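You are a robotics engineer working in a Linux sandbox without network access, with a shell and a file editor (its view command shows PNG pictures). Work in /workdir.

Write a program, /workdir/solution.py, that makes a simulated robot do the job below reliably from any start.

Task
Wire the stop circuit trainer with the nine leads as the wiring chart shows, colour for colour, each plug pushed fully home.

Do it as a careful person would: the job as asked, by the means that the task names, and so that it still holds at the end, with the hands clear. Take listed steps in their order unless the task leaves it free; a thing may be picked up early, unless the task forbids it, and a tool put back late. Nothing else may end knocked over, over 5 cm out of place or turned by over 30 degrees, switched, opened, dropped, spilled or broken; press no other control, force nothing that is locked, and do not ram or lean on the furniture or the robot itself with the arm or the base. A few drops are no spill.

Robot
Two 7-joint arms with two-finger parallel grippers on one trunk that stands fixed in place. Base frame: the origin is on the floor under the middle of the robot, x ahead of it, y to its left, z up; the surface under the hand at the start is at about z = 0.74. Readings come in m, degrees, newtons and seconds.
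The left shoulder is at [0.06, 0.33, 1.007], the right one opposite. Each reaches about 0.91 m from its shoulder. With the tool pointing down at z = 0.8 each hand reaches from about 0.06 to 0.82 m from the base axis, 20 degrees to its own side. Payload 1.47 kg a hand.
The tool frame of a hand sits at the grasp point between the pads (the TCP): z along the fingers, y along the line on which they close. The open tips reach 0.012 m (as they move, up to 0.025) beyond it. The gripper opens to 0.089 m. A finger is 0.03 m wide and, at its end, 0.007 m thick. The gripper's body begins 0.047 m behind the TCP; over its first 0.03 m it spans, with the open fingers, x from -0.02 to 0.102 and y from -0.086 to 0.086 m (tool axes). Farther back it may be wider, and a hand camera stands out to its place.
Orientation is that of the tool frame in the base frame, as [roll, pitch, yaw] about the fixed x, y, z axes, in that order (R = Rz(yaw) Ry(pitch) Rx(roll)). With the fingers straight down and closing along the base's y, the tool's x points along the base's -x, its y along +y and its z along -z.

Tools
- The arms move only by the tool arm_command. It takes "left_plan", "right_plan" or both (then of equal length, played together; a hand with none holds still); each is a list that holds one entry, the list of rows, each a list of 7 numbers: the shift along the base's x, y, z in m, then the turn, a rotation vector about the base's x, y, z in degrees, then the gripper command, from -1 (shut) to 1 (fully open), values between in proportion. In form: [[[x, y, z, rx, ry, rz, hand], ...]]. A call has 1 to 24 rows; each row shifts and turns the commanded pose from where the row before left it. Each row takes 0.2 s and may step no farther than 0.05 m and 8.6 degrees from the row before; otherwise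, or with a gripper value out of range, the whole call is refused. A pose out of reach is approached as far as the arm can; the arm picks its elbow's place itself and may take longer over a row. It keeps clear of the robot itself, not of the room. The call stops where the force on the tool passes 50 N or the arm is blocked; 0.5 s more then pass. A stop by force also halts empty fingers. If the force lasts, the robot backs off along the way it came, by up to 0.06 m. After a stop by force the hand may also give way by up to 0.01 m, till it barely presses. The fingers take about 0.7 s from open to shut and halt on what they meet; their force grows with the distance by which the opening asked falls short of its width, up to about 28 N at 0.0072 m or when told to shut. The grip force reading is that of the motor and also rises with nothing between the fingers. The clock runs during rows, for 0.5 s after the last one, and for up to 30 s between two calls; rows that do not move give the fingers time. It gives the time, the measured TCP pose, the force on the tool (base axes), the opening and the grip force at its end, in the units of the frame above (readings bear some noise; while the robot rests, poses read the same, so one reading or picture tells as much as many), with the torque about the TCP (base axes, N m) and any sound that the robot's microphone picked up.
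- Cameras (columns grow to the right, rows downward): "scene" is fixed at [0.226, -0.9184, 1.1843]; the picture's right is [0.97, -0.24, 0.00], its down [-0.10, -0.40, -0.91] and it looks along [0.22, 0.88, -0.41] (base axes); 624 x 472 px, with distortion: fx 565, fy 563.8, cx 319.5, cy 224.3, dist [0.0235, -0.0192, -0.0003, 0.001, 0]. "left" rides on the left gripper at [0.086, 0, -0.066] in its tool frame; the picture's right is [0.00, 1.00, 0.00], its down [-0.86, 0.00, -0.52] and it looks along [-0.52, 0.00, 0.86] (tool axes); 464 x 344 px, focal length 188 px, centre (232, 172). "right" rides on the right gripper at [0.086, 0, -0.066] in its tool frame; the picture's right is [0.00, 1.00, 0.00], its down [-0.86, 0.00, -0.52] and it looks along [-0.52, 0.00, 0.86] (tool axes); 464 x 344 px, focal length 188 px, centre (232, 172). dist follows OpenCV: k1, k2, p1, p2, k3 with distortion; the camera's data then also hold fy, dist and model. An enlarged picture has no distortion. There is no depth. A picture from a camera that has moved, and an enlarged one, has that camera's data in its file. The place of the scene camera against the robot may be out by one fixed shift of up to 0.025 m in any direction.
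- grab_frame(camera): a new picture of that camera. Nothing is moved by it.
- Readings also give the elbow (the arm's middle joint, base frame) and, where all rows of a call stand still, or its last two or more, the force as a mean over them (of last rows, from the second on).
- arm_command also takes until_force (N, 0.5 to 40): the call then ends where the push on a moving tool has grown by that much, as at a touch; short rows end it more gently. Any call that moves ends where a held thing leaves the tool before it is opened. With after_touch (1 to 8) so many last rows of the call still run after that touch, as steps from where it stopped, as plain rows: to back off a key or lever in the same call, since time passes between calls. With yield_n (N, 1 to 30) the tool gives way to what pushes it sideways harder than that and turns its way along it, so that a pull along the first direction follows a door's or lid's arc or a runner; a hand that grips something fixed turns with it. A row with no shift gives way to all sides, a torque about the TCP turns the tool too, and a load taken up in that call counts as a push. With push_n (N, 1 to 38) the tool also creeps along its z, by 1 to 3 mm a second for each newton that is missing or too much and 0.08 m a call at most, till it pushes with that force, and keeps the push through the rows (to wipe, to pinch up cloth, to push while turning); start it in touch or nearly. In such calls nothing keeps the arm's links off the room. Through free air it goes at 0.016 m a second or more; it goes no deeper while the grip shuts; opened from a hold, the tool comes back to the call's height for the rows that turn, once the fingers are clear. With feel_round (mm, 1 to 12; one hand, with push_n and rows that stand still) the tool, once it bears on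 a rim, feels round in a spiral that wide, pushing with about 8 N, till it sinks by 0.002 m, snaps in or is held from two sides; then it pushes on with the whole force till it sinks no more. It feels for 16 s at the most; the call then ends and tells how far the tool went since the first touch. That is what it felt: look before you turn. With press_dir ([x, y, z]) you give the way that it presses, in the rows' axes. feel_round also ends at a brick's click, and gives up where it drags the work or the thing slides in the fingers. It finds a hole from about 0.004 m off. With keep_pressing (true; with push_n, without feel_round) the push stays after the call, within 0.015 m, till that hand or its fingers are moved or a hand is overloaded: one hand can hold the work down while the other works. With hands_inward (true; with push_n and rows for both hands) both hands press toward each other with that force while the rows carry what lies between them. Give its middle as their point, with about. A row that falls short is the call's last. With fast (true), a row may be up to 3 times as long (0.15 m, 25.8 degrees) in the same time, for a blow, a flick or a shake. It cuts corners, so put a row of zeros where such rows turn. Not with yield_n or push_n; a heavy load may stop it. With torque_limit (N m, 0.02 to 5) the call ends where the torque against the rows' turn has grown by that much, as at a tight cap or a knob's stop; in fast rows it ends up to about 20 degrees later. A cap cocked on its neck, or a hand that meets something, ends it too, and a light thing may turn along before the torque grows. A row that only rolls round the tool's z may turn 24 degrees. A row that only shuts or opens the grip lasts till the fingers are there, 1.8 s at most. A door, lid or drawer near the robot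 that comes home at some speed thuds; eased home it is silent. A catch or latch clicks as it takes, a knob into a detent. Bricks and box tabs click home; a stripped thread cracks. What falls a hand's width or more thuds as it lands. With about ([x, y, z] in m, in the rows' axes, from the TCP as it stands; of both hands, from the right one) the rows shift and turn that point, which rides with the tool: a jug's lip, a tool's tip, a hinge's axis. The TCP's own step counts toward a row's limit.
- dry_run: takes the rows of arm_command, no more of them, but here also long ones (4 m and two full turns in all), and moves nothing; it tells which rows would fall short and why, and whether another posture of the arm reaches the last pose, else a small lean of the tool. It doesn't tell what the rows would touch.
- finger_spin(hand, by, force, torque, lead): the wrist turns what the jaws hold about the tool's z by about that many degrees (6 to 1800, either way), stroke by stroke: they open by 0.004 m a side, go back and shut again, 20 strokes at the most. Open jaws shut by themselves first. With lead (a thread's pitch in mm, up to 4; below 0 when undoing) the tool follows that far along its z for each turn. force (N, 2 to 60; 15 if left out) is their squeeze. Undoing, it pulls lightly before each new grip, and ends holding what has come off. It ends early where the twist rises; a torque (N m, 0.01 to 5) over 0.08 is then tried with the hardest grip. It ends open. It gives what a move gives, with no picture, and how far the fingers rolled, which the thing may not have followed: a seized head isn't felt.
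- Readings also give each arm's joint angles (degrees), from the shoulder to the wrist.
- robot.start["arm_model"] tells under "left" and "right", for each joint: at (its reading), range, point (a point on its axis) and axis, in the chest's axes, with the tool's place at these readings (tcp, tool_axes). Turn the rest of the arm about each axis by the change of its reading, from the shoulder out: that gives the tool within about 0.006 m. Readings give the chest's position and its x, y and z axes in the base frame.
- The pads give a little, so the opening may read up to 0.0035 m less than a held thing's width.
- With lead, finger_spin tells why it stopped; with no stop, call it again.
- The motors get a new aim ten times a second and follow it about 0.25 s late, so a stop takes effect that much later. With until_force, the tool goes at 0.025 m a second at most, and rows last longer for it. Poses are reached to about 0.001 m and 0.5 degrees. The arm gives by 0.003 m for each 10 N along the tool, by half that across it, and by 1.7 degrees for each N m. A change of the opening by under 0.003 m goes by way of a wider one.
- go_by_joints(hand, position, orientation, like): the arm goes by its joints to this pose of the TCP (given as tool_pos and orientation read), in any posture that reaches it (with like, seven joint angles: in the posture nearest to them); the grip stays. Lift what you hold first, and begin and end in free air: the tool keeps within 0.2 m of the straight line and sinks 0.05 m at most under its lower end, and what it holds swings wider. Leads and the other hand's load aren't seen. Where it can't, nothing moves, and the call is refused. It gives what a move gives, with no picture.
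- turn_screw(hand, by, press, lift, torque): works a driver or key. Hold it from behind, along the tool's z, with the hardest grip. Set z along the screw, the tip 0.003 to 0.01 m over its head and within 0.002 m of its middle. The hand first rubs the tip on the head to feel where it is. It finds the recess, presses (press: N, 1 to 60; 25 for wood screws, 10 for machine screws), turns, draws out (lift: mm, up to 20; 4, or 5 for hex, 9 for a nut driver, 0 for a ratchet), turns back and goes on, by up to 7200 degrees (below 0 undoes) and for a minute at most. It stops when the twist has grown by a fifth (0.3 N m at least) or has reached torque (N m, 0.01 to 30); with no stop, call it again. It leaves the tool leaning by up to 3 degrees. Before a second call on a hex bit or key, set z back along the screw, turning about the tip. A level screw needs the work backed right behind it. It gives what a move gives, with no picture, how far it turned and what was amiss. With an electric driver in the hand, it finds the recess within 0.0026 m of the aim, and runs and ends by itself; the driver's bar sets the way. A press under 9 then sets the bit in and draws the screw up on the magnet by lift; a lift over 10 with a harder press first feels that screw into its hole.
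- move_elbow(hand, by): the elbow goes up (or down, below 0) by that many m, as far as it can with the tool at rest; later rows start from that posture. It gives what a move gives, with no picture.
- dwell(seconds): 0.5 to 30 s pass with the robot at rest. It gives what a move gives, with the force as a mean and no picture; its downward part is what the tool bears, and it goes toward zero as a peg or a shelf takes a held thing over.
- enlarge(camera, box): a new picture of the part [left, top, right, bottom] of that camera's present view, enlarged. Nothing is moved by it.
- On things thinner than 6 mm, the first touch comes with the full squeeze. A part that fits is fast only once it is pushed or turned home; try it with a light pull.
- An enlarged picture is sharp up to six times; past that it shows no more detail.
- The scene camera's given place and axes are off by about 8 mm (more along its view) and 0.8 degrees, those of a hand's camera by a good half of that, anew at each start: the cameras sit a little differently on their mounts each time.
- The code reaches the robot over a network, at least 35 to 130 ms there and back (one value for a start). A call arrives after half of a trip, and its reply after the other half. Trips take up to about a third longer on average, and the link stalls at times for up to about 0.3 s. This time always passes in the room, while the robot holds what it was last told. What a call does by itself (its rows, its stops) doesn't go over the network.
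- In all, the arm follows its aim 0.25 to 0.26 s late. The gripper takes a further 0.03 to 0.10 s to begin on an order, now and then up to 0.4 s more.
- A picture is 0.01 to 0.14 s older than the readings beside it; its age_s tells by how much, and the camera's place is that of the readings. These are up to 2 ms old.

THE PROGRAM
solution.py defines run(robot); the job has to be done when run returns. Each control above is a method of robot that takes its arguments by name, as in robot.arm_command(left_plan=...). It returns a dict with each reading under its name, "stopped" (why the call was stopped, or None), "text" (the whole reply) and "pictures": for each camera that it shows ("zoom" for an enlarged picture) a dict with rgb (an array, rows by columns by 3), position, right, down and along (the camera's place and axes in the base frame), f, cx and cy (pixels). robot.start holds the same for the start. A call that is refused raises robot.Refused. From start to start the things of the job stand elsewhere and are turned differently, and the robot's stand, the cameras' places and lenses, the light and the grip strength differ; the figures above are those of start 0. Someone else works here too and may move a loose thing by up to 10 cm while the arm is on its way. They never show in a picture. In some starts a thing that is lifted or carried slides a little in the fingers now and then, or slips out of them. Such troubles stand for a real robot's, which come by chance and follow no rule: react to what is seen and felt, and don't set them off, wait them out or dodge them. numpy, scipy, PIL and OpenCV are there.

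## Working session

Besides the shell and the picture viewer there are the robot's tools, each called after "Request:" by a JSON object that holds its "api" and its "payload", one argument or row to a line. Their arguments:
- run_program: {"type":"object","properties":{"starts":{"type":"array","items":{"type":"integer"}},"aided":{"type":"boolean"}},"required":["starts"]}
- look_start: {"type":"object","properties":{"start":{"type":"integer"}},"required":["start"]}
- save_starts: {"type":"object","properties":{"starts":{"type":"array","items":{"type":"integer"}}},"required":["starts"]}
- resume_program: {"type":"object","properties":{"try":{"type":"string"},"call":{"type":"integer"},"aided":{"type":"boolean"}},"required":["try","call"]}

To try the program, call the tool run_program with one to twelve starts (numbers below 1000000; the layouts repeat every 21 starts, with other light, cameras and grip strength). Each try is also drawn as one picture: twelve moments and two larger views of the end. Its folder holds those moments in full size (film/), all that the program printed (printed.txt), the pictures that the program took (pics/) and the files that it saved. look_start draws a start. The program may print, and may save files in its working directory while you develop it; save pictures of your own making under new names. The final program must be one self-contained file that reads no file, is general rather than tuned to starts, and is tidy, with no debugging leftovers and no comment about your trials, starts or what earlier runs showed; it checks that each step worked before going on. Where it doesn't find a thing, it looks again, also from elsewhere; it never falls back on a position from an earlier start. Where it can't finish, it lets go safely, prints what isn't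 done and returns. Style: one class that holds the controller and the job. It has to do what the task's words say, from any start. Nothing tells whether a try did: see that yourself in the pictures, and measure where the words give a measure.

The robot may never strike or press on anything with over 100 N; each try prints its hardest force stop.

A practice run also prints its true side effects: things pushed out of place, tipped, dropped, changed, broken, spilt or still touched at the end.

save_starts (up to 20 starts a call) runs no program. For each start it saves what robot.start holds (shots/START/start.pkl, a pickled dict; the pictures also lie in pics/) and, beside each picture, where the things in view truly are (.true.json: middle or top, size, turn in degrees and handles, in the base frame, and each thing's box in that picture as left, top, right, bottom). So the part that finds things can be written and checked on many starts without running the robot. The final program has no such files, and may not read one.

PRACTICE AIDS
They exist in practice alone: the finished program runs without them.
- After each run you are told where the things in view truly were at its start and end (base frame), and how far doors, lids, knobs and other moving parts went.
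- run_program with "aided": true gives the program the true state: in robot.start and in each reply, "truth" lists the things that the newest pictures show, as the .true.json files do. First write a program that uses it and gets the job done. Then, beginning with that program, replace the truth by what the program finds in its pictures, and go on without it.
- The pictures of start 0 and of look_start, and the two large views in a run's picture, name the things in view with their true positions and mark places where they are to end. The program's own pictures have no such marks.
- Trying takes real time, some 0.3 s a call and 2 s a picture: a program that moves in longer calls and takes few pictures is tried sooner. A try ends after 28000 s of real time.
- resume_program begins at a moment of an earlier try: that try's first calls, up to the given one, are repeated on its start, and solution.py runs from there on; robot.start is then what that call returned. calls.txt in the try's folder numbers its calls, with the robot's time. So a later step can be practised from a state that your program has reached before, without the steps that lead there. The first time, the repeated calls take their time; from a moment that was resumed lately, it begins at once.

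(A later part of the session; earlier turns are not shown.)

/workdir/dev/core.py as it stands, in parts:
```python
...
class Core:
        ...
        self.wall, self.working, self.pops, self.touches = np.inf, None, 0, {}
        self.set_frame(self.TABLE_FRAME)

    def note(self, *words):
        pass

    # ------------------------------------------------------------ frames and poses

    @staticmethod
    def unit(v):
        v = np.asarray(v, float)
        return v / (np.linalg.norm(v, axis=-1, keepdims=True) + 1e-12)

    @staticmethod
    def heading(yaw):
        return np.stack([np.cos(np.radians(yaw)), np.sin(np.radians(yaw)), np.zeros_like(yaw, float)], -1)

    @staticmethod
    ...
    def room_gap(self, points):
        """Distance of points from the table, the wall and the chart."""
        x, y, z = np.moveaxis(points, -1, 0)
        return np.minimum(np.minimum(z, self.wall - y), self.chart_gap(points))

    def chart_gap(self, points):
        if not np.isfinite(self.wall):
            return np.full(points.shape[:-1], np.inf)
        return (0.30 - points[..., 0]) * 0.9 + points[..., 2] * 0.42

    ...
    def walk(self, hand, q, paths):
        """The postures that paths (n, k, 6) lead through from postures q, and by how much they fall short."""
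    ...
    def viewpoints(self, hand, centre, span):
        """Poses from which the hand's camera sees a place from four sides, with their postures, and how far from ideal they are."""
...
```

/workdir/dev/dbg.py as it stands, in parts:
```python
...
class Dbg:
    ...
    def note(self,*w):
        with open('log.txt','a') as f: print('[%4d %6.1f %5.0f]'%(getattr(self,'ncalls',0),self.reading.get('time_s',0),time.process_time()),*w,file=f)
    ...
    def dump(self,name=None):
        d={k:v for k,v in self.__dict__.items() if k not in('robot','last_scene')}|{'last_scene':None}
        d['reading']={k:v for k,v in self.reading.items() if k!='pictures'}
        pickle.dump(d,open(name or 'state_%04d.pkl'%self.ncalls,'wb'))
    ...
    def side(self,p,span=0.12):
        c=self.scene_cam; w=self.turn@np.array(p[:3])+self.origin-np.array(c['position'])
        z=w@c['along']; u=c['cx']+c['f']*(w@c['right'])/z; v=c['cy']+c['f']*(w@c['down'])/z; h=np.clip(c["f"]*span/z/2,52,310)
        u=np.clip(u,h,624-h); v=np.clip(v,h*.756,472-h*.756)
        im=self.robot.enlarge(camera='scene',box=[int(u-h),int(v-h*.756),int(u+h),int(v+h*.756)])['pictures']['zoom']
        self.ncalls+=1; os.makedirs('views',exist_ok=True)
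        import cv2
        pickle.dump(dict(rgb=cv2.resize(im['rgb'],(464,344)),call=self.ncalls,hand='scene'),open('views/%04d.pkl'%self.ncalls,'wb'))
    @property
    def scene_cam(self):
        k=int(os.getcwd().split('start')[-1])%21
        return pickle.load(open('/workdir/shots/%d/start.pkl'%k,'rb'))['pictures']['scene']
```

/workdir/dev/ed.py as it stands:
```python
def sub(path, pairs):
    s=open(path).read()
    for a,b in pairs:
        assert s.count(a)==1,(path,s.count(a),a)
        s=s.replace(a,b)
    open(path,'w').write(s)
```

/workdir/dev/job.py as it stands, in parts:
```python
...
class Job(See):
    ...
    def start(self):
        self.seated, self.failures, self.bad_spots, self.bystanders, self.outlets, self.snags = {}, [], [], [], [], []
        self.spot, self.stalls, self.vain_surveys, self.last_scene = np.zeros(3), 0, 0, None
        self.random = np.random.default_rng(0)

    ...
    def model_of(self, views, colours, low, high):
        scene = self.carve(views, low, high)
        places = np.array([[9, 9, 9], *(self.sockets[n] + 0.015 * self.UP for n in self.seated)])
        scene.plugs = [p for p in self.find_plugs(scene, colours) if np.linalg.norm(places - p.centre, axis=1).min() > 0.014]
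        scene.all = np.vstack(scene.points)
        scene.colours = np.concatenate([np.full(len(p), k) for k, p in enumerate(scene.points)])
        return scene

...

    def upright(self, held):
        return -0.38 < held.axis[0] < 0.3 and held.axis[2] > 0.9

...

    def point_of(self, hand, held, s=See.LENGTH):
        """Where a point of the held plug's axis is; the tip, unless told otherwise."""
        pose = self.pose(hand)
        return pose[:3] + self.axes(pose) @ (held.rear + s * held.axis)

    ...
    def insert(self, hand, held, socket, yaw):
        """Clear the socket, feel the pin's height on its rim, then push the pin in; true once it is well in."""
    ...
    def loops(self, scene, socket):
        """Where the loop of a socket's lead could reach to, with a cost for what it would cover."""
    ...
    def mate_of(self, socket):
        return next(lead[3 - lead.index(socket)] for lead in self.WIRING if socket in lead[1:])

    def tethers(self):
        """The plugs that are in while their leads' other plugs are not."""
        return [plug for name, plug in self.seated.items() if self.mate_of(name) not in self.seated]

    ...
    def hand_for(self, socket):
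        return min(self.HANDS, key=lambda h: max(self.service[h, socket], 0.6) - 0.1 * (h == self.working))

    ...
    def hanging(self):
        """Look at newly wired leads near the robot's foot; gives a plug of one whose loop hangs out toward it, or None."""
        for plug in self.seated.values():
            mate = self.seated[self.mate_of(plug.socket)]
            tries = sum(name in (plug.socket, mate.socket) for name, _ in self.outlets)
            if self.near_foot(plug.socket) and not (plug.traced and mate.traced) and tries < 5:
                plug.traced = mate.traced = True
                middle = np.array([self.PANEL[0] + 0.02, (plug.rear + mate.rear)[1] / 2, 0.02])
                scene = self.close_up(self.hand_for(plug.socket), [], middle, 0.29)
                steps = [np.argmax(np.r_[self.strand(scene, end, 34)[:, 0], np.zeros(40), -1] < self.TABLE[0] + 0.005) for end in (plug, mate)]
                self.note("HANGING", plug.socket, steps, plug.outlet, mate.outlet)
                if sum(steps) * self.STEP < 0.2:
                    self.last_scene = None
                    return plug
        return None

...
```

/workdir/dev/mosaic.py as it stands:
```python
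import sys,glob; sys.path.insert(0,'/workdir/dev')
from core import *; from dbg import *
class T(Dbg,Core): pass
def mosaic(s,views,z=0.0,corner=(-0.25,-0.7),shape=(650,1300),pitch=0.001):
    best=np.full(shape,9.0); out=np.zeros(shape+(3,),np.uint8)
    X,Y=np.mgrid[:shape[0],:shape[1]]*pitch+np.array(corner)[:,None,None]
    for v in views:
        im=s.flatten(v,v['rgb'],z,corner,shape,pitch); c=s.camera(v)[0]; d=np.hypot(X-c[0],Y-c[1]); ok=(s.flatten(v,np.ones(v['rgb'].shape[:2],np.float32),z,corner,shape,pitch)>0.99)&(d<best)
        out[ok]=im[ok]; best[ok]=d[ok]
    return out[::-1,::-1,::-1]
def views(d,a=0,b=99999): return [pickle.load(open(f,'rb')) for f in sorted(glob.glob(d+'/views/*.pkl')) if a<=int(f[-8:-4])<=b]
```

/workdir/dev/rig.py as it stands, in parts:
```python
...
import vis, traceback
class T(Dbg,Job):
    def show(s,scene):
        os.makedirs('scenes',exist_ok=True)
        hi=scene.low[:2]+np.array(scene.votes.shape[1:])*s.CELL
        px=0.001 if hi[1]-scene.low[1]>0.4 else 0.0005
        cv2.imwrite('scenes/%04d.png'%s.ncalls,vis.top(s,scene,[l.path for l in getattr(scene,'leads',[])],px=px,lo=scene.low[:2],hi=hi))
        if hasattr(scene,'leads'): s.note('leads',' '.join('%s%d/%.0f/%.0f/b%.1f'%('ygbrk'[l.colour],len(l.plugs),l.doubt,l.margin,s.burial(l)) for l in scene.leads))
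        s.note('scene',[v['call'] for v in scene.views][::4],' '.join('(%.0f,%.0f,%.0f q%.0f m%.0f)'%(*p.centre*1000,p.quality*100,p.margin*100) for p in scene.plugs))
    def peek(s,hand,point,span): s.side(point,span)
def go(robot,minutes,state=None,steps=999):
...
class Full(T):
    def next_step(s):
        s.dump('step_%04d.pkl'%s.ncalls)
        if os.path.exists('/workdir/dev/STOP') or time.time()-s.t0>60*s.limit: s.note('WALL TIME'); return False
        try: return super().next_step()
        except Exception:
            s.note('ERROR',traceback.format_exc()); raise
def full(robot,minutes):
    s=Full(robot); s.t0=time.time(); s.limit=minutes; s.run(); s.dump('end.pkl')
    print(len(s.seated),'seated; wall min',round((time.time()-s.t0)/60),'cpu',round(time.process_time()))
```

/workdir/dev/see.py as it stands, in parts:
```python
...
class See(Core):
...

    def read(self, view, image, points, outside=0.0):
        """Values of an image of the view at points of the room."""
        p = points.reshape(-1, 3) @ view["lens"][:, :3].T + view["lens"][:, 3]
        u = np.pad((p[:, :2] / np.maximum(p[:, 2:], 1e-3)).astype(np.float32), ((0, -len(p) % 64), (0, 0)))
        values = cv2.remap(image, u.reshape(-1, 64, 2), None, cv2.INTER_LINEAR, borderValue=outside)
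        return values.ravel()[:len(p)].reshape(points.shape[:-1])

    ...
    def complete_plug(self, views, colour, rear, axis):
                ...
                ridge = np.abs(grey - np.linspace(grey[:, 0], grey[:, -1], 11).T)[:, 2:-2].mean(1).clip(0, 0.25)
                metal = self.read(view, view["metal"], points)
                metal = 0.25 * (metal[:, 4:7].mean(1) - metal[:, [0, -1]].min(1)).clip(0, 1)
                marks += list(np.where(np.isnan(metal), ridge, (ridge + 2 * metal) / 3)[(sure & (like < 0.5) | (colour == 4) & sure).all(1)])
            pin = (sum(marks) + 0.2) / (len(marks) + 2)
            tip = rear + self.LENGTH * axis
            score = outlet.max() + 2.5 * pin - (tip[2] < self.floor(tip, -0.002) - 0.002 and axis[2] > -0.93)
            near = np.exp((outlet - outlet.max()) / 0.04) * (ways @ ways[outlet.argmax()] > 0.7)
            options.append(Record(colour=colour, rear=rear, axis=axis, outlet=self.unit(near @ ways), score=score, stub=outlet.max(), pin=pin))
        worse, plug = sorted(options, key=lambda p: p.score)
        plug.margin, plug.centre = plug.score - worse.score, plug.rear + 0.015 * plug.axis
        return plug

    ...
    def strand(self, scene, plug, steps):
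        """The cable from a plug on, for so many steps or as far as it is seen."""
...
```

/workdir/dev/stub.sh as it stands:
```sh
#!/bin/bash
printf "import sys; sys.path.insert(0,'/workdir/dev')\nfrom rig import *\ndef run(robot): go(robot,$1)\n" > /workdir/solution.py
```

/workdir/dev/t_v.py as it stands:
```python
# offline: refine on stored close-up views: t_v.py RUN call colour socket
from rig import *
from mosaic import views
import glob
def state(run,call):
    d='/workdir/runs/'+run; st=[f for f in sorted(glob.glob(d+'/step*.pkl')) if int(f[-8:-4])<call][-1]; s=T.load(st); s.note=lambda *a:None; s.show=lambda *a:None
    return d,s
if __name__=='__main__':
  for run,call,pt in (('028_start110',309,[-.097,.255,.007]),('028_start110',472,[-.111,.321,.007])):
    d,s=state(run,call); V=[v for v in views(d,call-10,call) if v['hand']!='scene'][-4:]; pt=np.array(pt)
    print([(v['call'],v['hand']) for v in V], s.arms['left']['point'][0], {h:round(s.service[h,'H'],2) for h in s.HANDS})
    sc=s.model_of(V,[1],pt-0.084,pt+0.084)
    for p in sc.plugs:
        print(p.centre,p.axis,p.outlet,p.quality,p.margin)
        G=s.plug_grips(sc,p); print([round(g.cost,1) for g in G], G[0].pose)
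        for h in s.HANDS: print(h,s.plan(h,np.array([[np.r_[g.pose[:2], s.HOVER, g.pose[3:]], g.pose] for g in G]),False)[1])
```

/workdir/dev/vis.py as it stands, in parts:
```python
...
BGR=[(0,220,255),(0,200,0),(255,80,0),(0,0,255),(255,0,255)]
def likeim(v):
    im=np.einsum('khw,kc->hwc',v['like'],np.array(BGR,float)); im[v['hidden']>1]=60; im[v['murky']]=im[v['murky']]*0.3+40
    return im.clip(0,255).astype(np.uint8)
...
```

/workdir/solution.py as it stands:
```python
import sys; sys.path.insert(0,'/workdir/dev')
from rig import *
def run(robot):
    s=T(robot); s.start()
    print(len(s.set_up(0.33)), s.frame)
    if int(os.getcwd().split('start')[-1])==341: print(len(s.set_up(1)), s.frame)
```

Request:
{"api": "run_program", "payload": {
  "starts": [320,341,342]
}}

```text
start 320: the program ran to its end; ended at 125 s after 79 calls; force stops 0; side effects: none; picture: runs/037_start320/film.png
truly, at the start (base frame, m): yellow lead middle [0.459, 0.291, 0.746]; yellow plug middle [0.407, 0.254, 0.747], turned 79.0 degrees; yellow plug middle [0.362, 0.25, 0.747], turned 56.0 degrees; yellow lead middle [0.491, 0.078, 0.76]; yellow plug middle [0.445, 0.1, 0.745], turned -104.0 degrees; yellow plug middle [0.455, -0.034, 0.746], turned -16.0 degrees; green lead middle [0.51, 0.093, 0.762]; green plug middle [0.453, 0.234, 0.749], turned 126.0 degrees; green plug middle [0.455, 0.035, 0.746], turned 176.0 degrees; green lead middle [0.606, -0.071, 0.745]; green plug middle [0.572, -0.095, 0.746], turned -141.0 degrees; green plug middle [0.562, -0.136, 0.746], turned 136.0 degrees; black lead middle [0.5, -0.088, 0.76]; black plug middle [0.454, -0.087, 0.746], turned 14.0 degrees; black plug middle [0.438, -0.125, 0.763], turned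 5.0 degrees; blue lead middle [0.5, -0.31, 0.751]
truly, at the end (base frame, m): yellow lead middle [0.459, 0.291, 0.746]; yellow plug middle [0.407, 0.254, 0.747], turned 79.0 degrees; yellow plug middle [0.362, 0.25, 0.747], turned 56.0 degrees; yellow lead middle [0.491, 0.078, 0.76]; yellow plug middle [0.445, 0.1, 0.745], turned -104.0 degrees; yellow plug middle [0.455, -0.034, 0.746], turned -16.0 degrees; green lead middle [0.51, 0.093, 0.762]; green plug middle [0.453, 0.234, 0.749], turned 126.0 degrees; green plug middle [0.455, 0.035, 0.746], turned 176.0 degrees; green lead middle [0.606, -0.071, 0.745]; green plug middle [0.572, -0.095, 0.746], turned -141.0 degrees; green plug middle [0.562, -0.136, 0.746], turned 136.0 degrees; black lead middle [0.5, -0.088, 0.76]; black plug middle [0.454, -0.087, 0.746], turned 14.0 degrees; black plug middle [0.438, -0.125, 0.763], turned 5.0 degrees; blue lead middle [0.5, -0.31, 0.751]
13 [ 0.38   -0.0947  0.7406 -0.0005]

start 341: the program ran to its end; ended at 261 s after 164 calls; force stops 0; side effects: none; picture: runs/037_start341/film.png
truly, at the start (base frame, m): yellow lead middle [0.459, 0.291, 0.746]; yellow plug middle [0.407, 0.254, 0.747], turned 79.0 degrees; yellow plug middle [0.362, 0.25, 0.747], turned 56.0 degrees; yellow lead middle [0.491, 0.078, 0.76]; yellow plug middle [0.445, 0.101, 0.745], turned -104.0 degrees; yellow plug middle [0.455, -0.034, 0.746], turned -16.0 degrees; green lead middle [0.51, 0.093, 0.762]; green plug middle [0.453, 0.234, 0.749], turned 126.0 degrees; green plug middle [0.455, 0.035, 0.746], turned 176.0 degrees; green lead middle [0.606, -0.071, 0.745]; green plug middle [0.572, -0.095, 0.746], turned -141.0 degrees; green plug middle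 [0.562, -0.136, 0.746], turned 136.0 degrees; black lead middle [0.5, -0.088, 0.76]; black plug middle [0.454, -0.087, 0.746], turned 14.0 degrees; black plug middle [0.438, -0.125, 0.763], turned 5.0 degrees; blue lead middle [0.5, -0.31, 0.751]
truly, at the end (base frame, m): yellow lead middle [0.459, 0.291, 0.746]; yellow plug middle [0.407, 0.254, 0.747], turned 79.0 degrees; yellow plug middle [0.362, 0.25, 0.747], turned 56.0 degrees; yellow lead middle [0.491, 0.078, 0.76]; yellow plug middle [0.445, 0.101, 0.745], turned -104.0 degrees; yellow plug middle [0.455, -0.034, 0.746], turned -16.0 degrees; green lead middle [0.51, 0.093, 0.762]; green plug middle [0.453, 0.234, 0.749], turned 126.0 degrees; green plug middle [0.455, 0.035, 0.746], turned 176.0 degrees; green lead middle [0.606, -0.071, 0.745]; green plug middle [0.572, -0.095, 0.746], turned -141.0 degrees; green plug middle [0.562, -0.136, 0.746], turned 136.0 degrees; black lead middle [0.5, -0.088, 0.76]; black plug middle [0.454, -0.087, 0.746], turned 14.0 degrees; black plug middle [0.438, -0.125, 0.763], turned 5.0 degrees; blue lead middle [0.5, -0.31, 0.751]
13 [ 0.3802 -0.0951  0.7404  0.0005]
13 [ 0.3802 -0.095   0.7405  0.0011]

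start 342: the program ran to its end; ended at 128 s after 83 calls; force stops 0; side effects: none; picture: runs/037_start342/film.png
truly, at the start (base frame, m): yellow lead middle [0.522, 0.264, 0.76]; yellow plug middle [0.46, 0.238, 0.745], turned -4.0 degrees; yellow plug middle [0.55, 0.327, 0.745], turned 175.0 degrees; yellow lead middle [0.416, 0.276, 0.746]; yellow plug middle [0.379, 0.232, 0.748], turned -158.0 degrees; yellow plug middle [0.374, 0.333, 0.747], turned 73.0 degrees; green lead middle [0.363, 0.406, 0.753]; green plug middle [0.294, 0.394, 0.745], turned 30.0 degrees; green plug middle [0.447, 0.33, 0.746], turned -113.0 degrees; green lead middle [0.483, 0.16, 0.762]; green plug middle [0.529, 0.287, 0.746], turned 69.0 degrees; green plug middle [0.45, 0.023, 0.746], turned 25.0 degrees; black lead middle [0.483, 0.021, 0.762]; black plug middle [0.463, 0.144, 0.747], turned -177.0 degrees; black plug middle [0.463, -0.091, 0.747], turned -173.0 degrees; blue lead middle [0.518, -0.146, 0.761]
truly, at the end (base frame, m): yellow lead middle [0.522, 0.264, 0.76]; yellow plug middle [0.46, 0.238, 0.745], turned -4.0 degrees; yellow plug middle [0.55, 0.327, 0.745], turned 175.0 degrees; yellow lead middle [0.416, 0.276, 0.746]; yellow plug middle [0.379, 0.232, 0.748], turned -158.0 degrees; yellow plug middle [0.374, 0.333, 0.747], turned 73.0 degrees; green lead middle [0.363, 0.406, 0.753]; green plug middle [0.294, 0.394, 0.745], turned 30.0 degrees; green plug middle [0.447, 0.33, 0.746], turned -113.0 degrees; green lead middle [0.483, 0.16, 0.762]; green plug middle [0.529, 0.287, 0.746], turned 69.0 degrees; green plug middle [0.45, 0.023, 0.746], turned 25.0 degrees; black lead middle [0.483, 0.021, 0.762]; black plug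 middle [0.463, 0.144, 0.747], turned -177.0 degrees; black plug middle [0.463, -0.091, 0.747], turned -173.0 degrees; blue lead middle [0.518, -0.146, 0.761]
15 [0.3797 0.0053 0.7404 0.0006]
```

```bash
cd /workdir; grep -hE "trainer|sockets seen|face" runs/037_start*/log.txt | sed 's/np.float[0-9]*//g' | cut -c1-120
cat > dev/build.py <<'E'
"""build.py [debug] : merge core/see/job into /workdir/solution.py"""
import ast, sys, re
debug = 'debug' in sys.argv
HEAD = '''"""Wires the stop circuit trainer: nine leads, eighteen plugs, colour for colour.

The hand cameras are calibrated on the trainer's sockets. Pictures from several sides give a model of the leads in
space. Lead by lead, from the top of the heap, each plug is taken, turned upright against the panel's wall, put into
its socket and pressed home. At the end every plug is felt once more. Lengths are in metres, angles in degrees.
"""
import contextlib
import itertools
from types import SimpleNamespace as Record

import cv2
import numpy as np
from scipy import linalg, ndimage, optimize
from scipy.spatial import cKDTree
from scipy.spatial.transform import Rotation


class Wirer:
    """The robot's controller and the job."""

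'''
DROP = ('note', 'show', 'peek', 'told')
consts, methods = [], []
for name in ('job', 'core', 'see'):
    src = open('/workdir/dev/%s.py' % name).read(); lines = src.split('\n')
    cls = [n for n in ast.parse(src).body if isinstance(n, ast.ClassDef)][0]
    kill = set()
    for node in ast.walk(cls):
        if isinstance(node, ast.FunctionDef) and node.name in DROP and not debug:
            kill |= set(range(node.lineno - 2, node.end_lineno))
        if isinstance(node, ast.Expr) and isinstance(node.value, ast.Call) and getattr(node.value.func, 'attr', '') in DROP and not debug:
            kill |= set(range(node.lineno - 1, node.end_lineno))
    first = [n for n in cls.body if isinstance(n, ast.FunctionDef)][0]
    last_const = max(n.end_lineno for n in cls.body if isinstance(n, ast.Assign))
    consts.append((name, '\n'.join(lines[cls.lineno:last_const])))
    methods.append((name, '\n'.join(l for k, l in enumerate(lines) if k >= last_const and k not in kill).strip('\n')))
consts, methods = dict(consts), dict(methods)
text = HEAD + '\n\n'.join(consts[n] for n in ('job', 'core', 'see')) + '\n\n' + '\n\n'.join(methods[n] for n in ('core', 'see', 'job')) + '\n'
text = text.replace('See.LENGTH', 'LENGTH')
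if debug:
    d = open('/workdir/dev/dbg.py').read(); v = open('/workdir/dev/vis.py').read(); r = open('/workdir/dev/rig.py').read()
    d = d[:d.index('    @property')]
    text += '\n\nimport traceback\n' + d + '\n' + v[v.index('BGR='):v.index('def likeim')] + v[v.index('def top'):]
    text += r[r.index('class T('):r.index('def go(')].replace('Job', 'Wirer').replace('vis.top', 'top')
    text += '''    def next_step(s):
        s.dump('step_%04d.pkl'%s.ncalls)
        if time.time()-s.t0>60*175: s.note('WALL TIME'); return False
        try: return super().next_step()
        except Exception:
            s.note('ERROR',traceback.format_exc()); raise
def run(robot):
    cv2.setNumThreads(1)
    s=T(robot); s.t0=time.time(); s.scene_cam={k:v for k,v in robot.start['pictures']['scene'].items() if k!='rgb'}; s.run(); s.dump('end.pkl')
    print(len(s.seated),'seated; wall min',round((time.time()-s.t0)/60),'cpu',round(time.process_time()))
'''
else:
    text += '\n\ndef run(robot):\n    cv2.setNumThreads(1)\n    Wirer(robot).run()\n'
out = [a for a in sys.argv[1:] if a.endswith('.py')] or ['/workdir/solution.py']
compile(text, out[0], 'exec'); open(out[0], 'w').write(text); print(out[0], text.count('\n'), 'lines')
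E
python dev/build.py /tmp/tidy.py; python dev/build.py debug /tmp/debug.py; grep -nE "note|peek|told|show\(" /tmp/tidy.py | head; awk 'length>150' /tmp/tidy.py | wc -l; awk 'length>130' /tmp/tidy.py | wc -l
```

```text
[   0    0.0     1] trainer ((0.22353758), ((0.46799999999999997), (-0.09399999999999997), (0.74), (0.0)))
[   3    4.5     2] trainer ((0.39837497), ((0.378), (-0.09599999999999997), (0.74), (0.0)))
[  25   31.6     3] sockets seen 18
[  41   60.1     3] face left [-0.0013 -0.0012 -0.0011]
[  61   93.5     5] sockets seen 18
[  79  124.8     6] face right [-0.0015 -0.0014 -0.0015]
[  79  124.8     7] sockets seen 18
[   0    0.0     1] trainer ((0.39875537), ((0.388), (-0.09999999999999998), (0.74), (0.0)))
[  22   28.2     3] sockets seen 18
[  38   57.6     3] face left [-0.0016 -0.0016 -0.0016]
[  58   90.5     4] sockets seen 18
[  76  121.0     5] face right [-0.0008 -0.0008 -0.0007]
[  76  121.0     6] sockets seen 18
[  76  121.0     6] trainer ((0.39917794), ((0.38), (-0.09599999999999997), (0.74), (0.0)))
[  79  124.8     6] trainer ((0.39921865), ((0.38), (-0.09599999999999997), (0.74), (0.0)))
[  81  126.8     7] trainer ((0.39925367), ((0.38), (-0.09599999999999997), (0.74), (0.0)))
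[  84  130.1     8] trainer ((0.39941987), ((0.38), (-0.09599999999999997), (0.74), (0.0)))
[  87  134.2     9] trainer ((0.39942113), ((0.38), (-0.09599999999999997), (0.74), (0.0)))
[ 110  167.4     9] sockets seen 18
[ 126  197.5    10] face left [-0.0003 -0.     -0.0002]
[ 146  229.6    11] sockets seen 18
[ 164  260.6    12] face right [-0.0002 -0.      0.0001]
[ 164  260.6    13] sockets seen 18
[   0    0.0     1] trainer ((0.39722893), ((0.376), (0.006000000000000005), (0.74), (0.0)))
[  24   32.1     3] sockets seen 18
[  41   61.4     3] face left [-0.0013 -0.0013 -0.0012]
[  66   97.2     5] sockets seen 18
[  83  127.7     5] face right [-0.0011 -0.0011 -0.0012]
[  83  127.7     6] sockets seen 18
/tmp/tidy.py 2053 lines
/tmp/debug.py 2194 lines
1421:        """Where a point of the held plug's axis is; the tip, unless told otherwise."""
2
51
```

```bash
cd /workdir/dev; cat > t_z.py <<'E'
from t_v import *
import ast
for run in ('035_start319','035_start321'):
    d='/workdir/runs/'+run; L=open(d+'/log.txt').read().split('\n')
    c=[int(l[1:5]) for l in L if '] leads' in l][-1]
    d,s=state(run,c); V=[v for v in views(d,s.ncalls+1,c) if v['hand']!='scene'][:12]
    s.note=print
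    for n in ('D','P'):
        mid=np.array([-0.13,(s.sockets[n]+s.sockets[s.mate_of(n)])[1]/2,0.02])
        print(n,s.hand_for(n),[(h,len(s.viewpoints(h,mid,0.29)[0]),s.viewpoints(h,mid,0.29)[1].round(2)) for h in s.HANDS])
    s.close_up=lambda h,c,p,span: s.model_of(V,c,p-0.42*span,p+0.42*span)
    for p in s.seated.values(): p.traced=False
    for t in s.tethers(): del s.seated[t.socket]
    print(s.hanging()); print(s.hanging())
    sc=Record(leads=[])
    keep=dict(s.seated)
    for seated in ({},{k:v for k,v in keep.items() if k in 'ABCDEFGH'}):
        s.seated=seated
        for n in ('D','P'):
            tips,c=s.loops(sc,n); k=np.argsort(c)[:5]; print(n,k*15,c[k].round(1))
# unused locals in the tidy build
t=ast.parse(open('/tmp/tidy.py').read())
for f in ast.walk(t):
    if isinstance(f,ast.FunctionDef):
        st={n.id for n in ast.walk(f) if isinstance(n,ast.Name) and isinstance(n.ctx,ast.Store)}|{a.arg for a in f.args.args}
        ld={n.id for n in ast.walk(f) if isinstance(n,ast.Name) and isinstance(n.ctx,ast.Load)}
        if st-ld-{'_'}: print('unused',f.name,st-ld-{'_'})
names={f.name for f in ast.walk(t) if isinstance(f,ast.FunctionDef)}; used={n.attr for n in ast.walk(t) if isinstance(n,ast.Attribute) and isinstance(n.ctx,ast.Load)}|{n.id for n in ast.walk(t) if isinstance(n,ast.Name) and isinstance(n.ctx,ast.Load)}
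print('unused methods',names-used)
cls=[n for n in t.body if isinstance(n,ast.ClassDef)][0]
print('unused consts',{n.id for a in cls.body if isinstance(a,ast.Assign) for n in ast.walk(a) if isinstance(n,ast.Name) and isinstance(n.ctx,ast.Store)}-used)
print('unused attrs',({n.attr for n in ast.walk(t) if isinstance(n,ast.Attribute) and isinstance(n.ctx,ast.Store)}|{k.arg for n in ast.walk(t) if isinstance(n,ast.Call) and getattr(n.func,'id','')=='Record' for k in n.keywords})-used)
import collections; print([k for k,n in collections.Counter(f.name for f in cls.body if isinstance(f,ast.FunctionDef)).items() if n>1])
E
python t_z.py | cut -c1-250
```

```text
D left [('left', 4, np.float64(0.06)), ('right', 4, np.float64(0.06))]
P left [('left', 4, np.float64(0.0)), ('right', 4, np.float64(0.03))]
HANGING D [np.int64(75), np.int64(75)] [-0.7097  0.7045  0.    ] [-0.963   0.2693  0.    ]
HANGING P [np.int64(15), np.int64(10)] [-0.2649  0.9643  0.    ] [-1.      0.0003 -0.    ]
namespace(colour=4, rear=array([-0.12  , -0.17  ,  0.0649]), axis=array([-0., -0., -1.]), outlet=array([-0.2649,  0.9643,  0.    ]), socket='P', home=np.True_, was_home=np.False_, checked=False, tugs=[array([-0.12  , -0.17  ,  0.0347]), array([-0.12 
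None
D [105 255 120 240  90] [5.  6.  6.9 6.9 7.1]
P [105 120 240 255 300] [6.  6.8 7.2 7.2 7.8]
D [105  75 255  45   0] [3.1 3.9 4.1 4.1 4.2]
P [105 120 240 255 300] [4.9 6.8 7.2 7.2 7.8]
D left [('left', 4, np.float64(0.03)), ('right', 4, np.float64(0.03))]
P left [('left', 4, np.float64(0.05)), ('right', 4, np.float64(0.06))]
HANGING D [np.int64(54), np.int64(17)] [-0.501   0.8654 -0.    ] [-0.7447  0.6674 -0.    ]
HANGING P [np.int64(19), np.int64(75)] [-0.4935 -0.8698 -0.    ] [-0.8789 -0.477  -0.    ]
None
None
D [105 255 120 240  90] [5.  6.  6.9 6.9 7.1]
P [105 120 240 255 300] [6.  6.8 7.2 7.2 7.8]
D [105  75 255  45  90] [3.1 3.9 4.1 4.2 4.7]
P [105 120 240 255 300] [4.9 6.8 7.2 7.2 7.8]
unused room_gap {'x'}
unused read {'self'}
unused upright {'self'}
unused methods {'__init__'}
unused consts set()
unused attrs {None, 'stub'}
[]
```

```bash
cd /workdir/dev; python - <<'E'
from ed import sub
sub('core.py',[("""        x, y, z = np.moveaxis(points, -1, 0)
        return np.minimum(np.minimum(z, self.wall - y), self.chart_gap(points))""","""        return np.minimum(np.minimum(points[..., 2], self.wall - points[..., 1]), self.chart_gap(points))""")])
sub('see.py',[(", stub=outlet.max(), pin=pin))","))"),("    def read(self, view,","    @staticmethod\n    def read(view,")])
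sub('job.py',[("    def upright(self, held):","    @staticmethod\n    def upright(held):"),
("""                steps = [np.argmax(np.r_[self.strand(scene, end, 34)[:, 0], np.zeros(40), -1] < self.TABLE[0] + 0.005) for end in (plug, mate)]
                self.note("HANGING", plug.socket, steps, plug.outlet, mate.outlet)
                if sum(steps) * self.STEP < 0.2:
""","""                strands = [self.strand(scene, end, 34) for end in (plug, mate)]
                to_edge = [min(np.flatnonzero(strand[:, 0] < self.TABLE[0] + 0.005), default=np.inf) for strand in strands]
                self.note("HANGING", plug.socket, to_edge, list(map(len, strands)), plug.outlet, mate.outlet)
                if sum(to_edge) * self.STEP < 0.2:
""")])
E
python t_z.py 2>&1| grep -E "HANG|Error|None" | cut -c1-200; python build.py debug; mkdir -p old/v38; cp core.py see.py job.py old/v38/; cd /tmp; python -c "
import sys; sys.path.insert(0,'/workdir'); import solution; print(solution.T.__mro__)"; df -h /workdir | tail -1; du -sh /workdir/runs
```

```text
HANGING D [inf, inf] [35, 35] [-0.7097  0.7045  0.    ] [-0.963   0.2693  0.    ]
HANGING P [np.int64(15), np.int64(10)] [27, 21] [-0.2649  0.9643  0.    ] [-1.      0.0003 -0.    ]
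None
HANGING D [inf, np.int64(17)] [14, 35] [-0.501   0.8654 -0.    ] [-0.7447  0.6674 -0.    ]
HANGING P [np.int64(19), inf] [30, 35] [-0.4935 -0.8698 -0.    ] [-0.8789 -0.477  -0.    ]
None
None
unused attrs {None, 'stub'}
/workdir/solution.py 2196 lines
(<class 'solution.T'>, <class 'solution.Dbg'>, <class 'solution.Wirer'>, <class 'object'>)
/dev/vda        252G   13G   69G  15% /
11G	/workdir/runs
```

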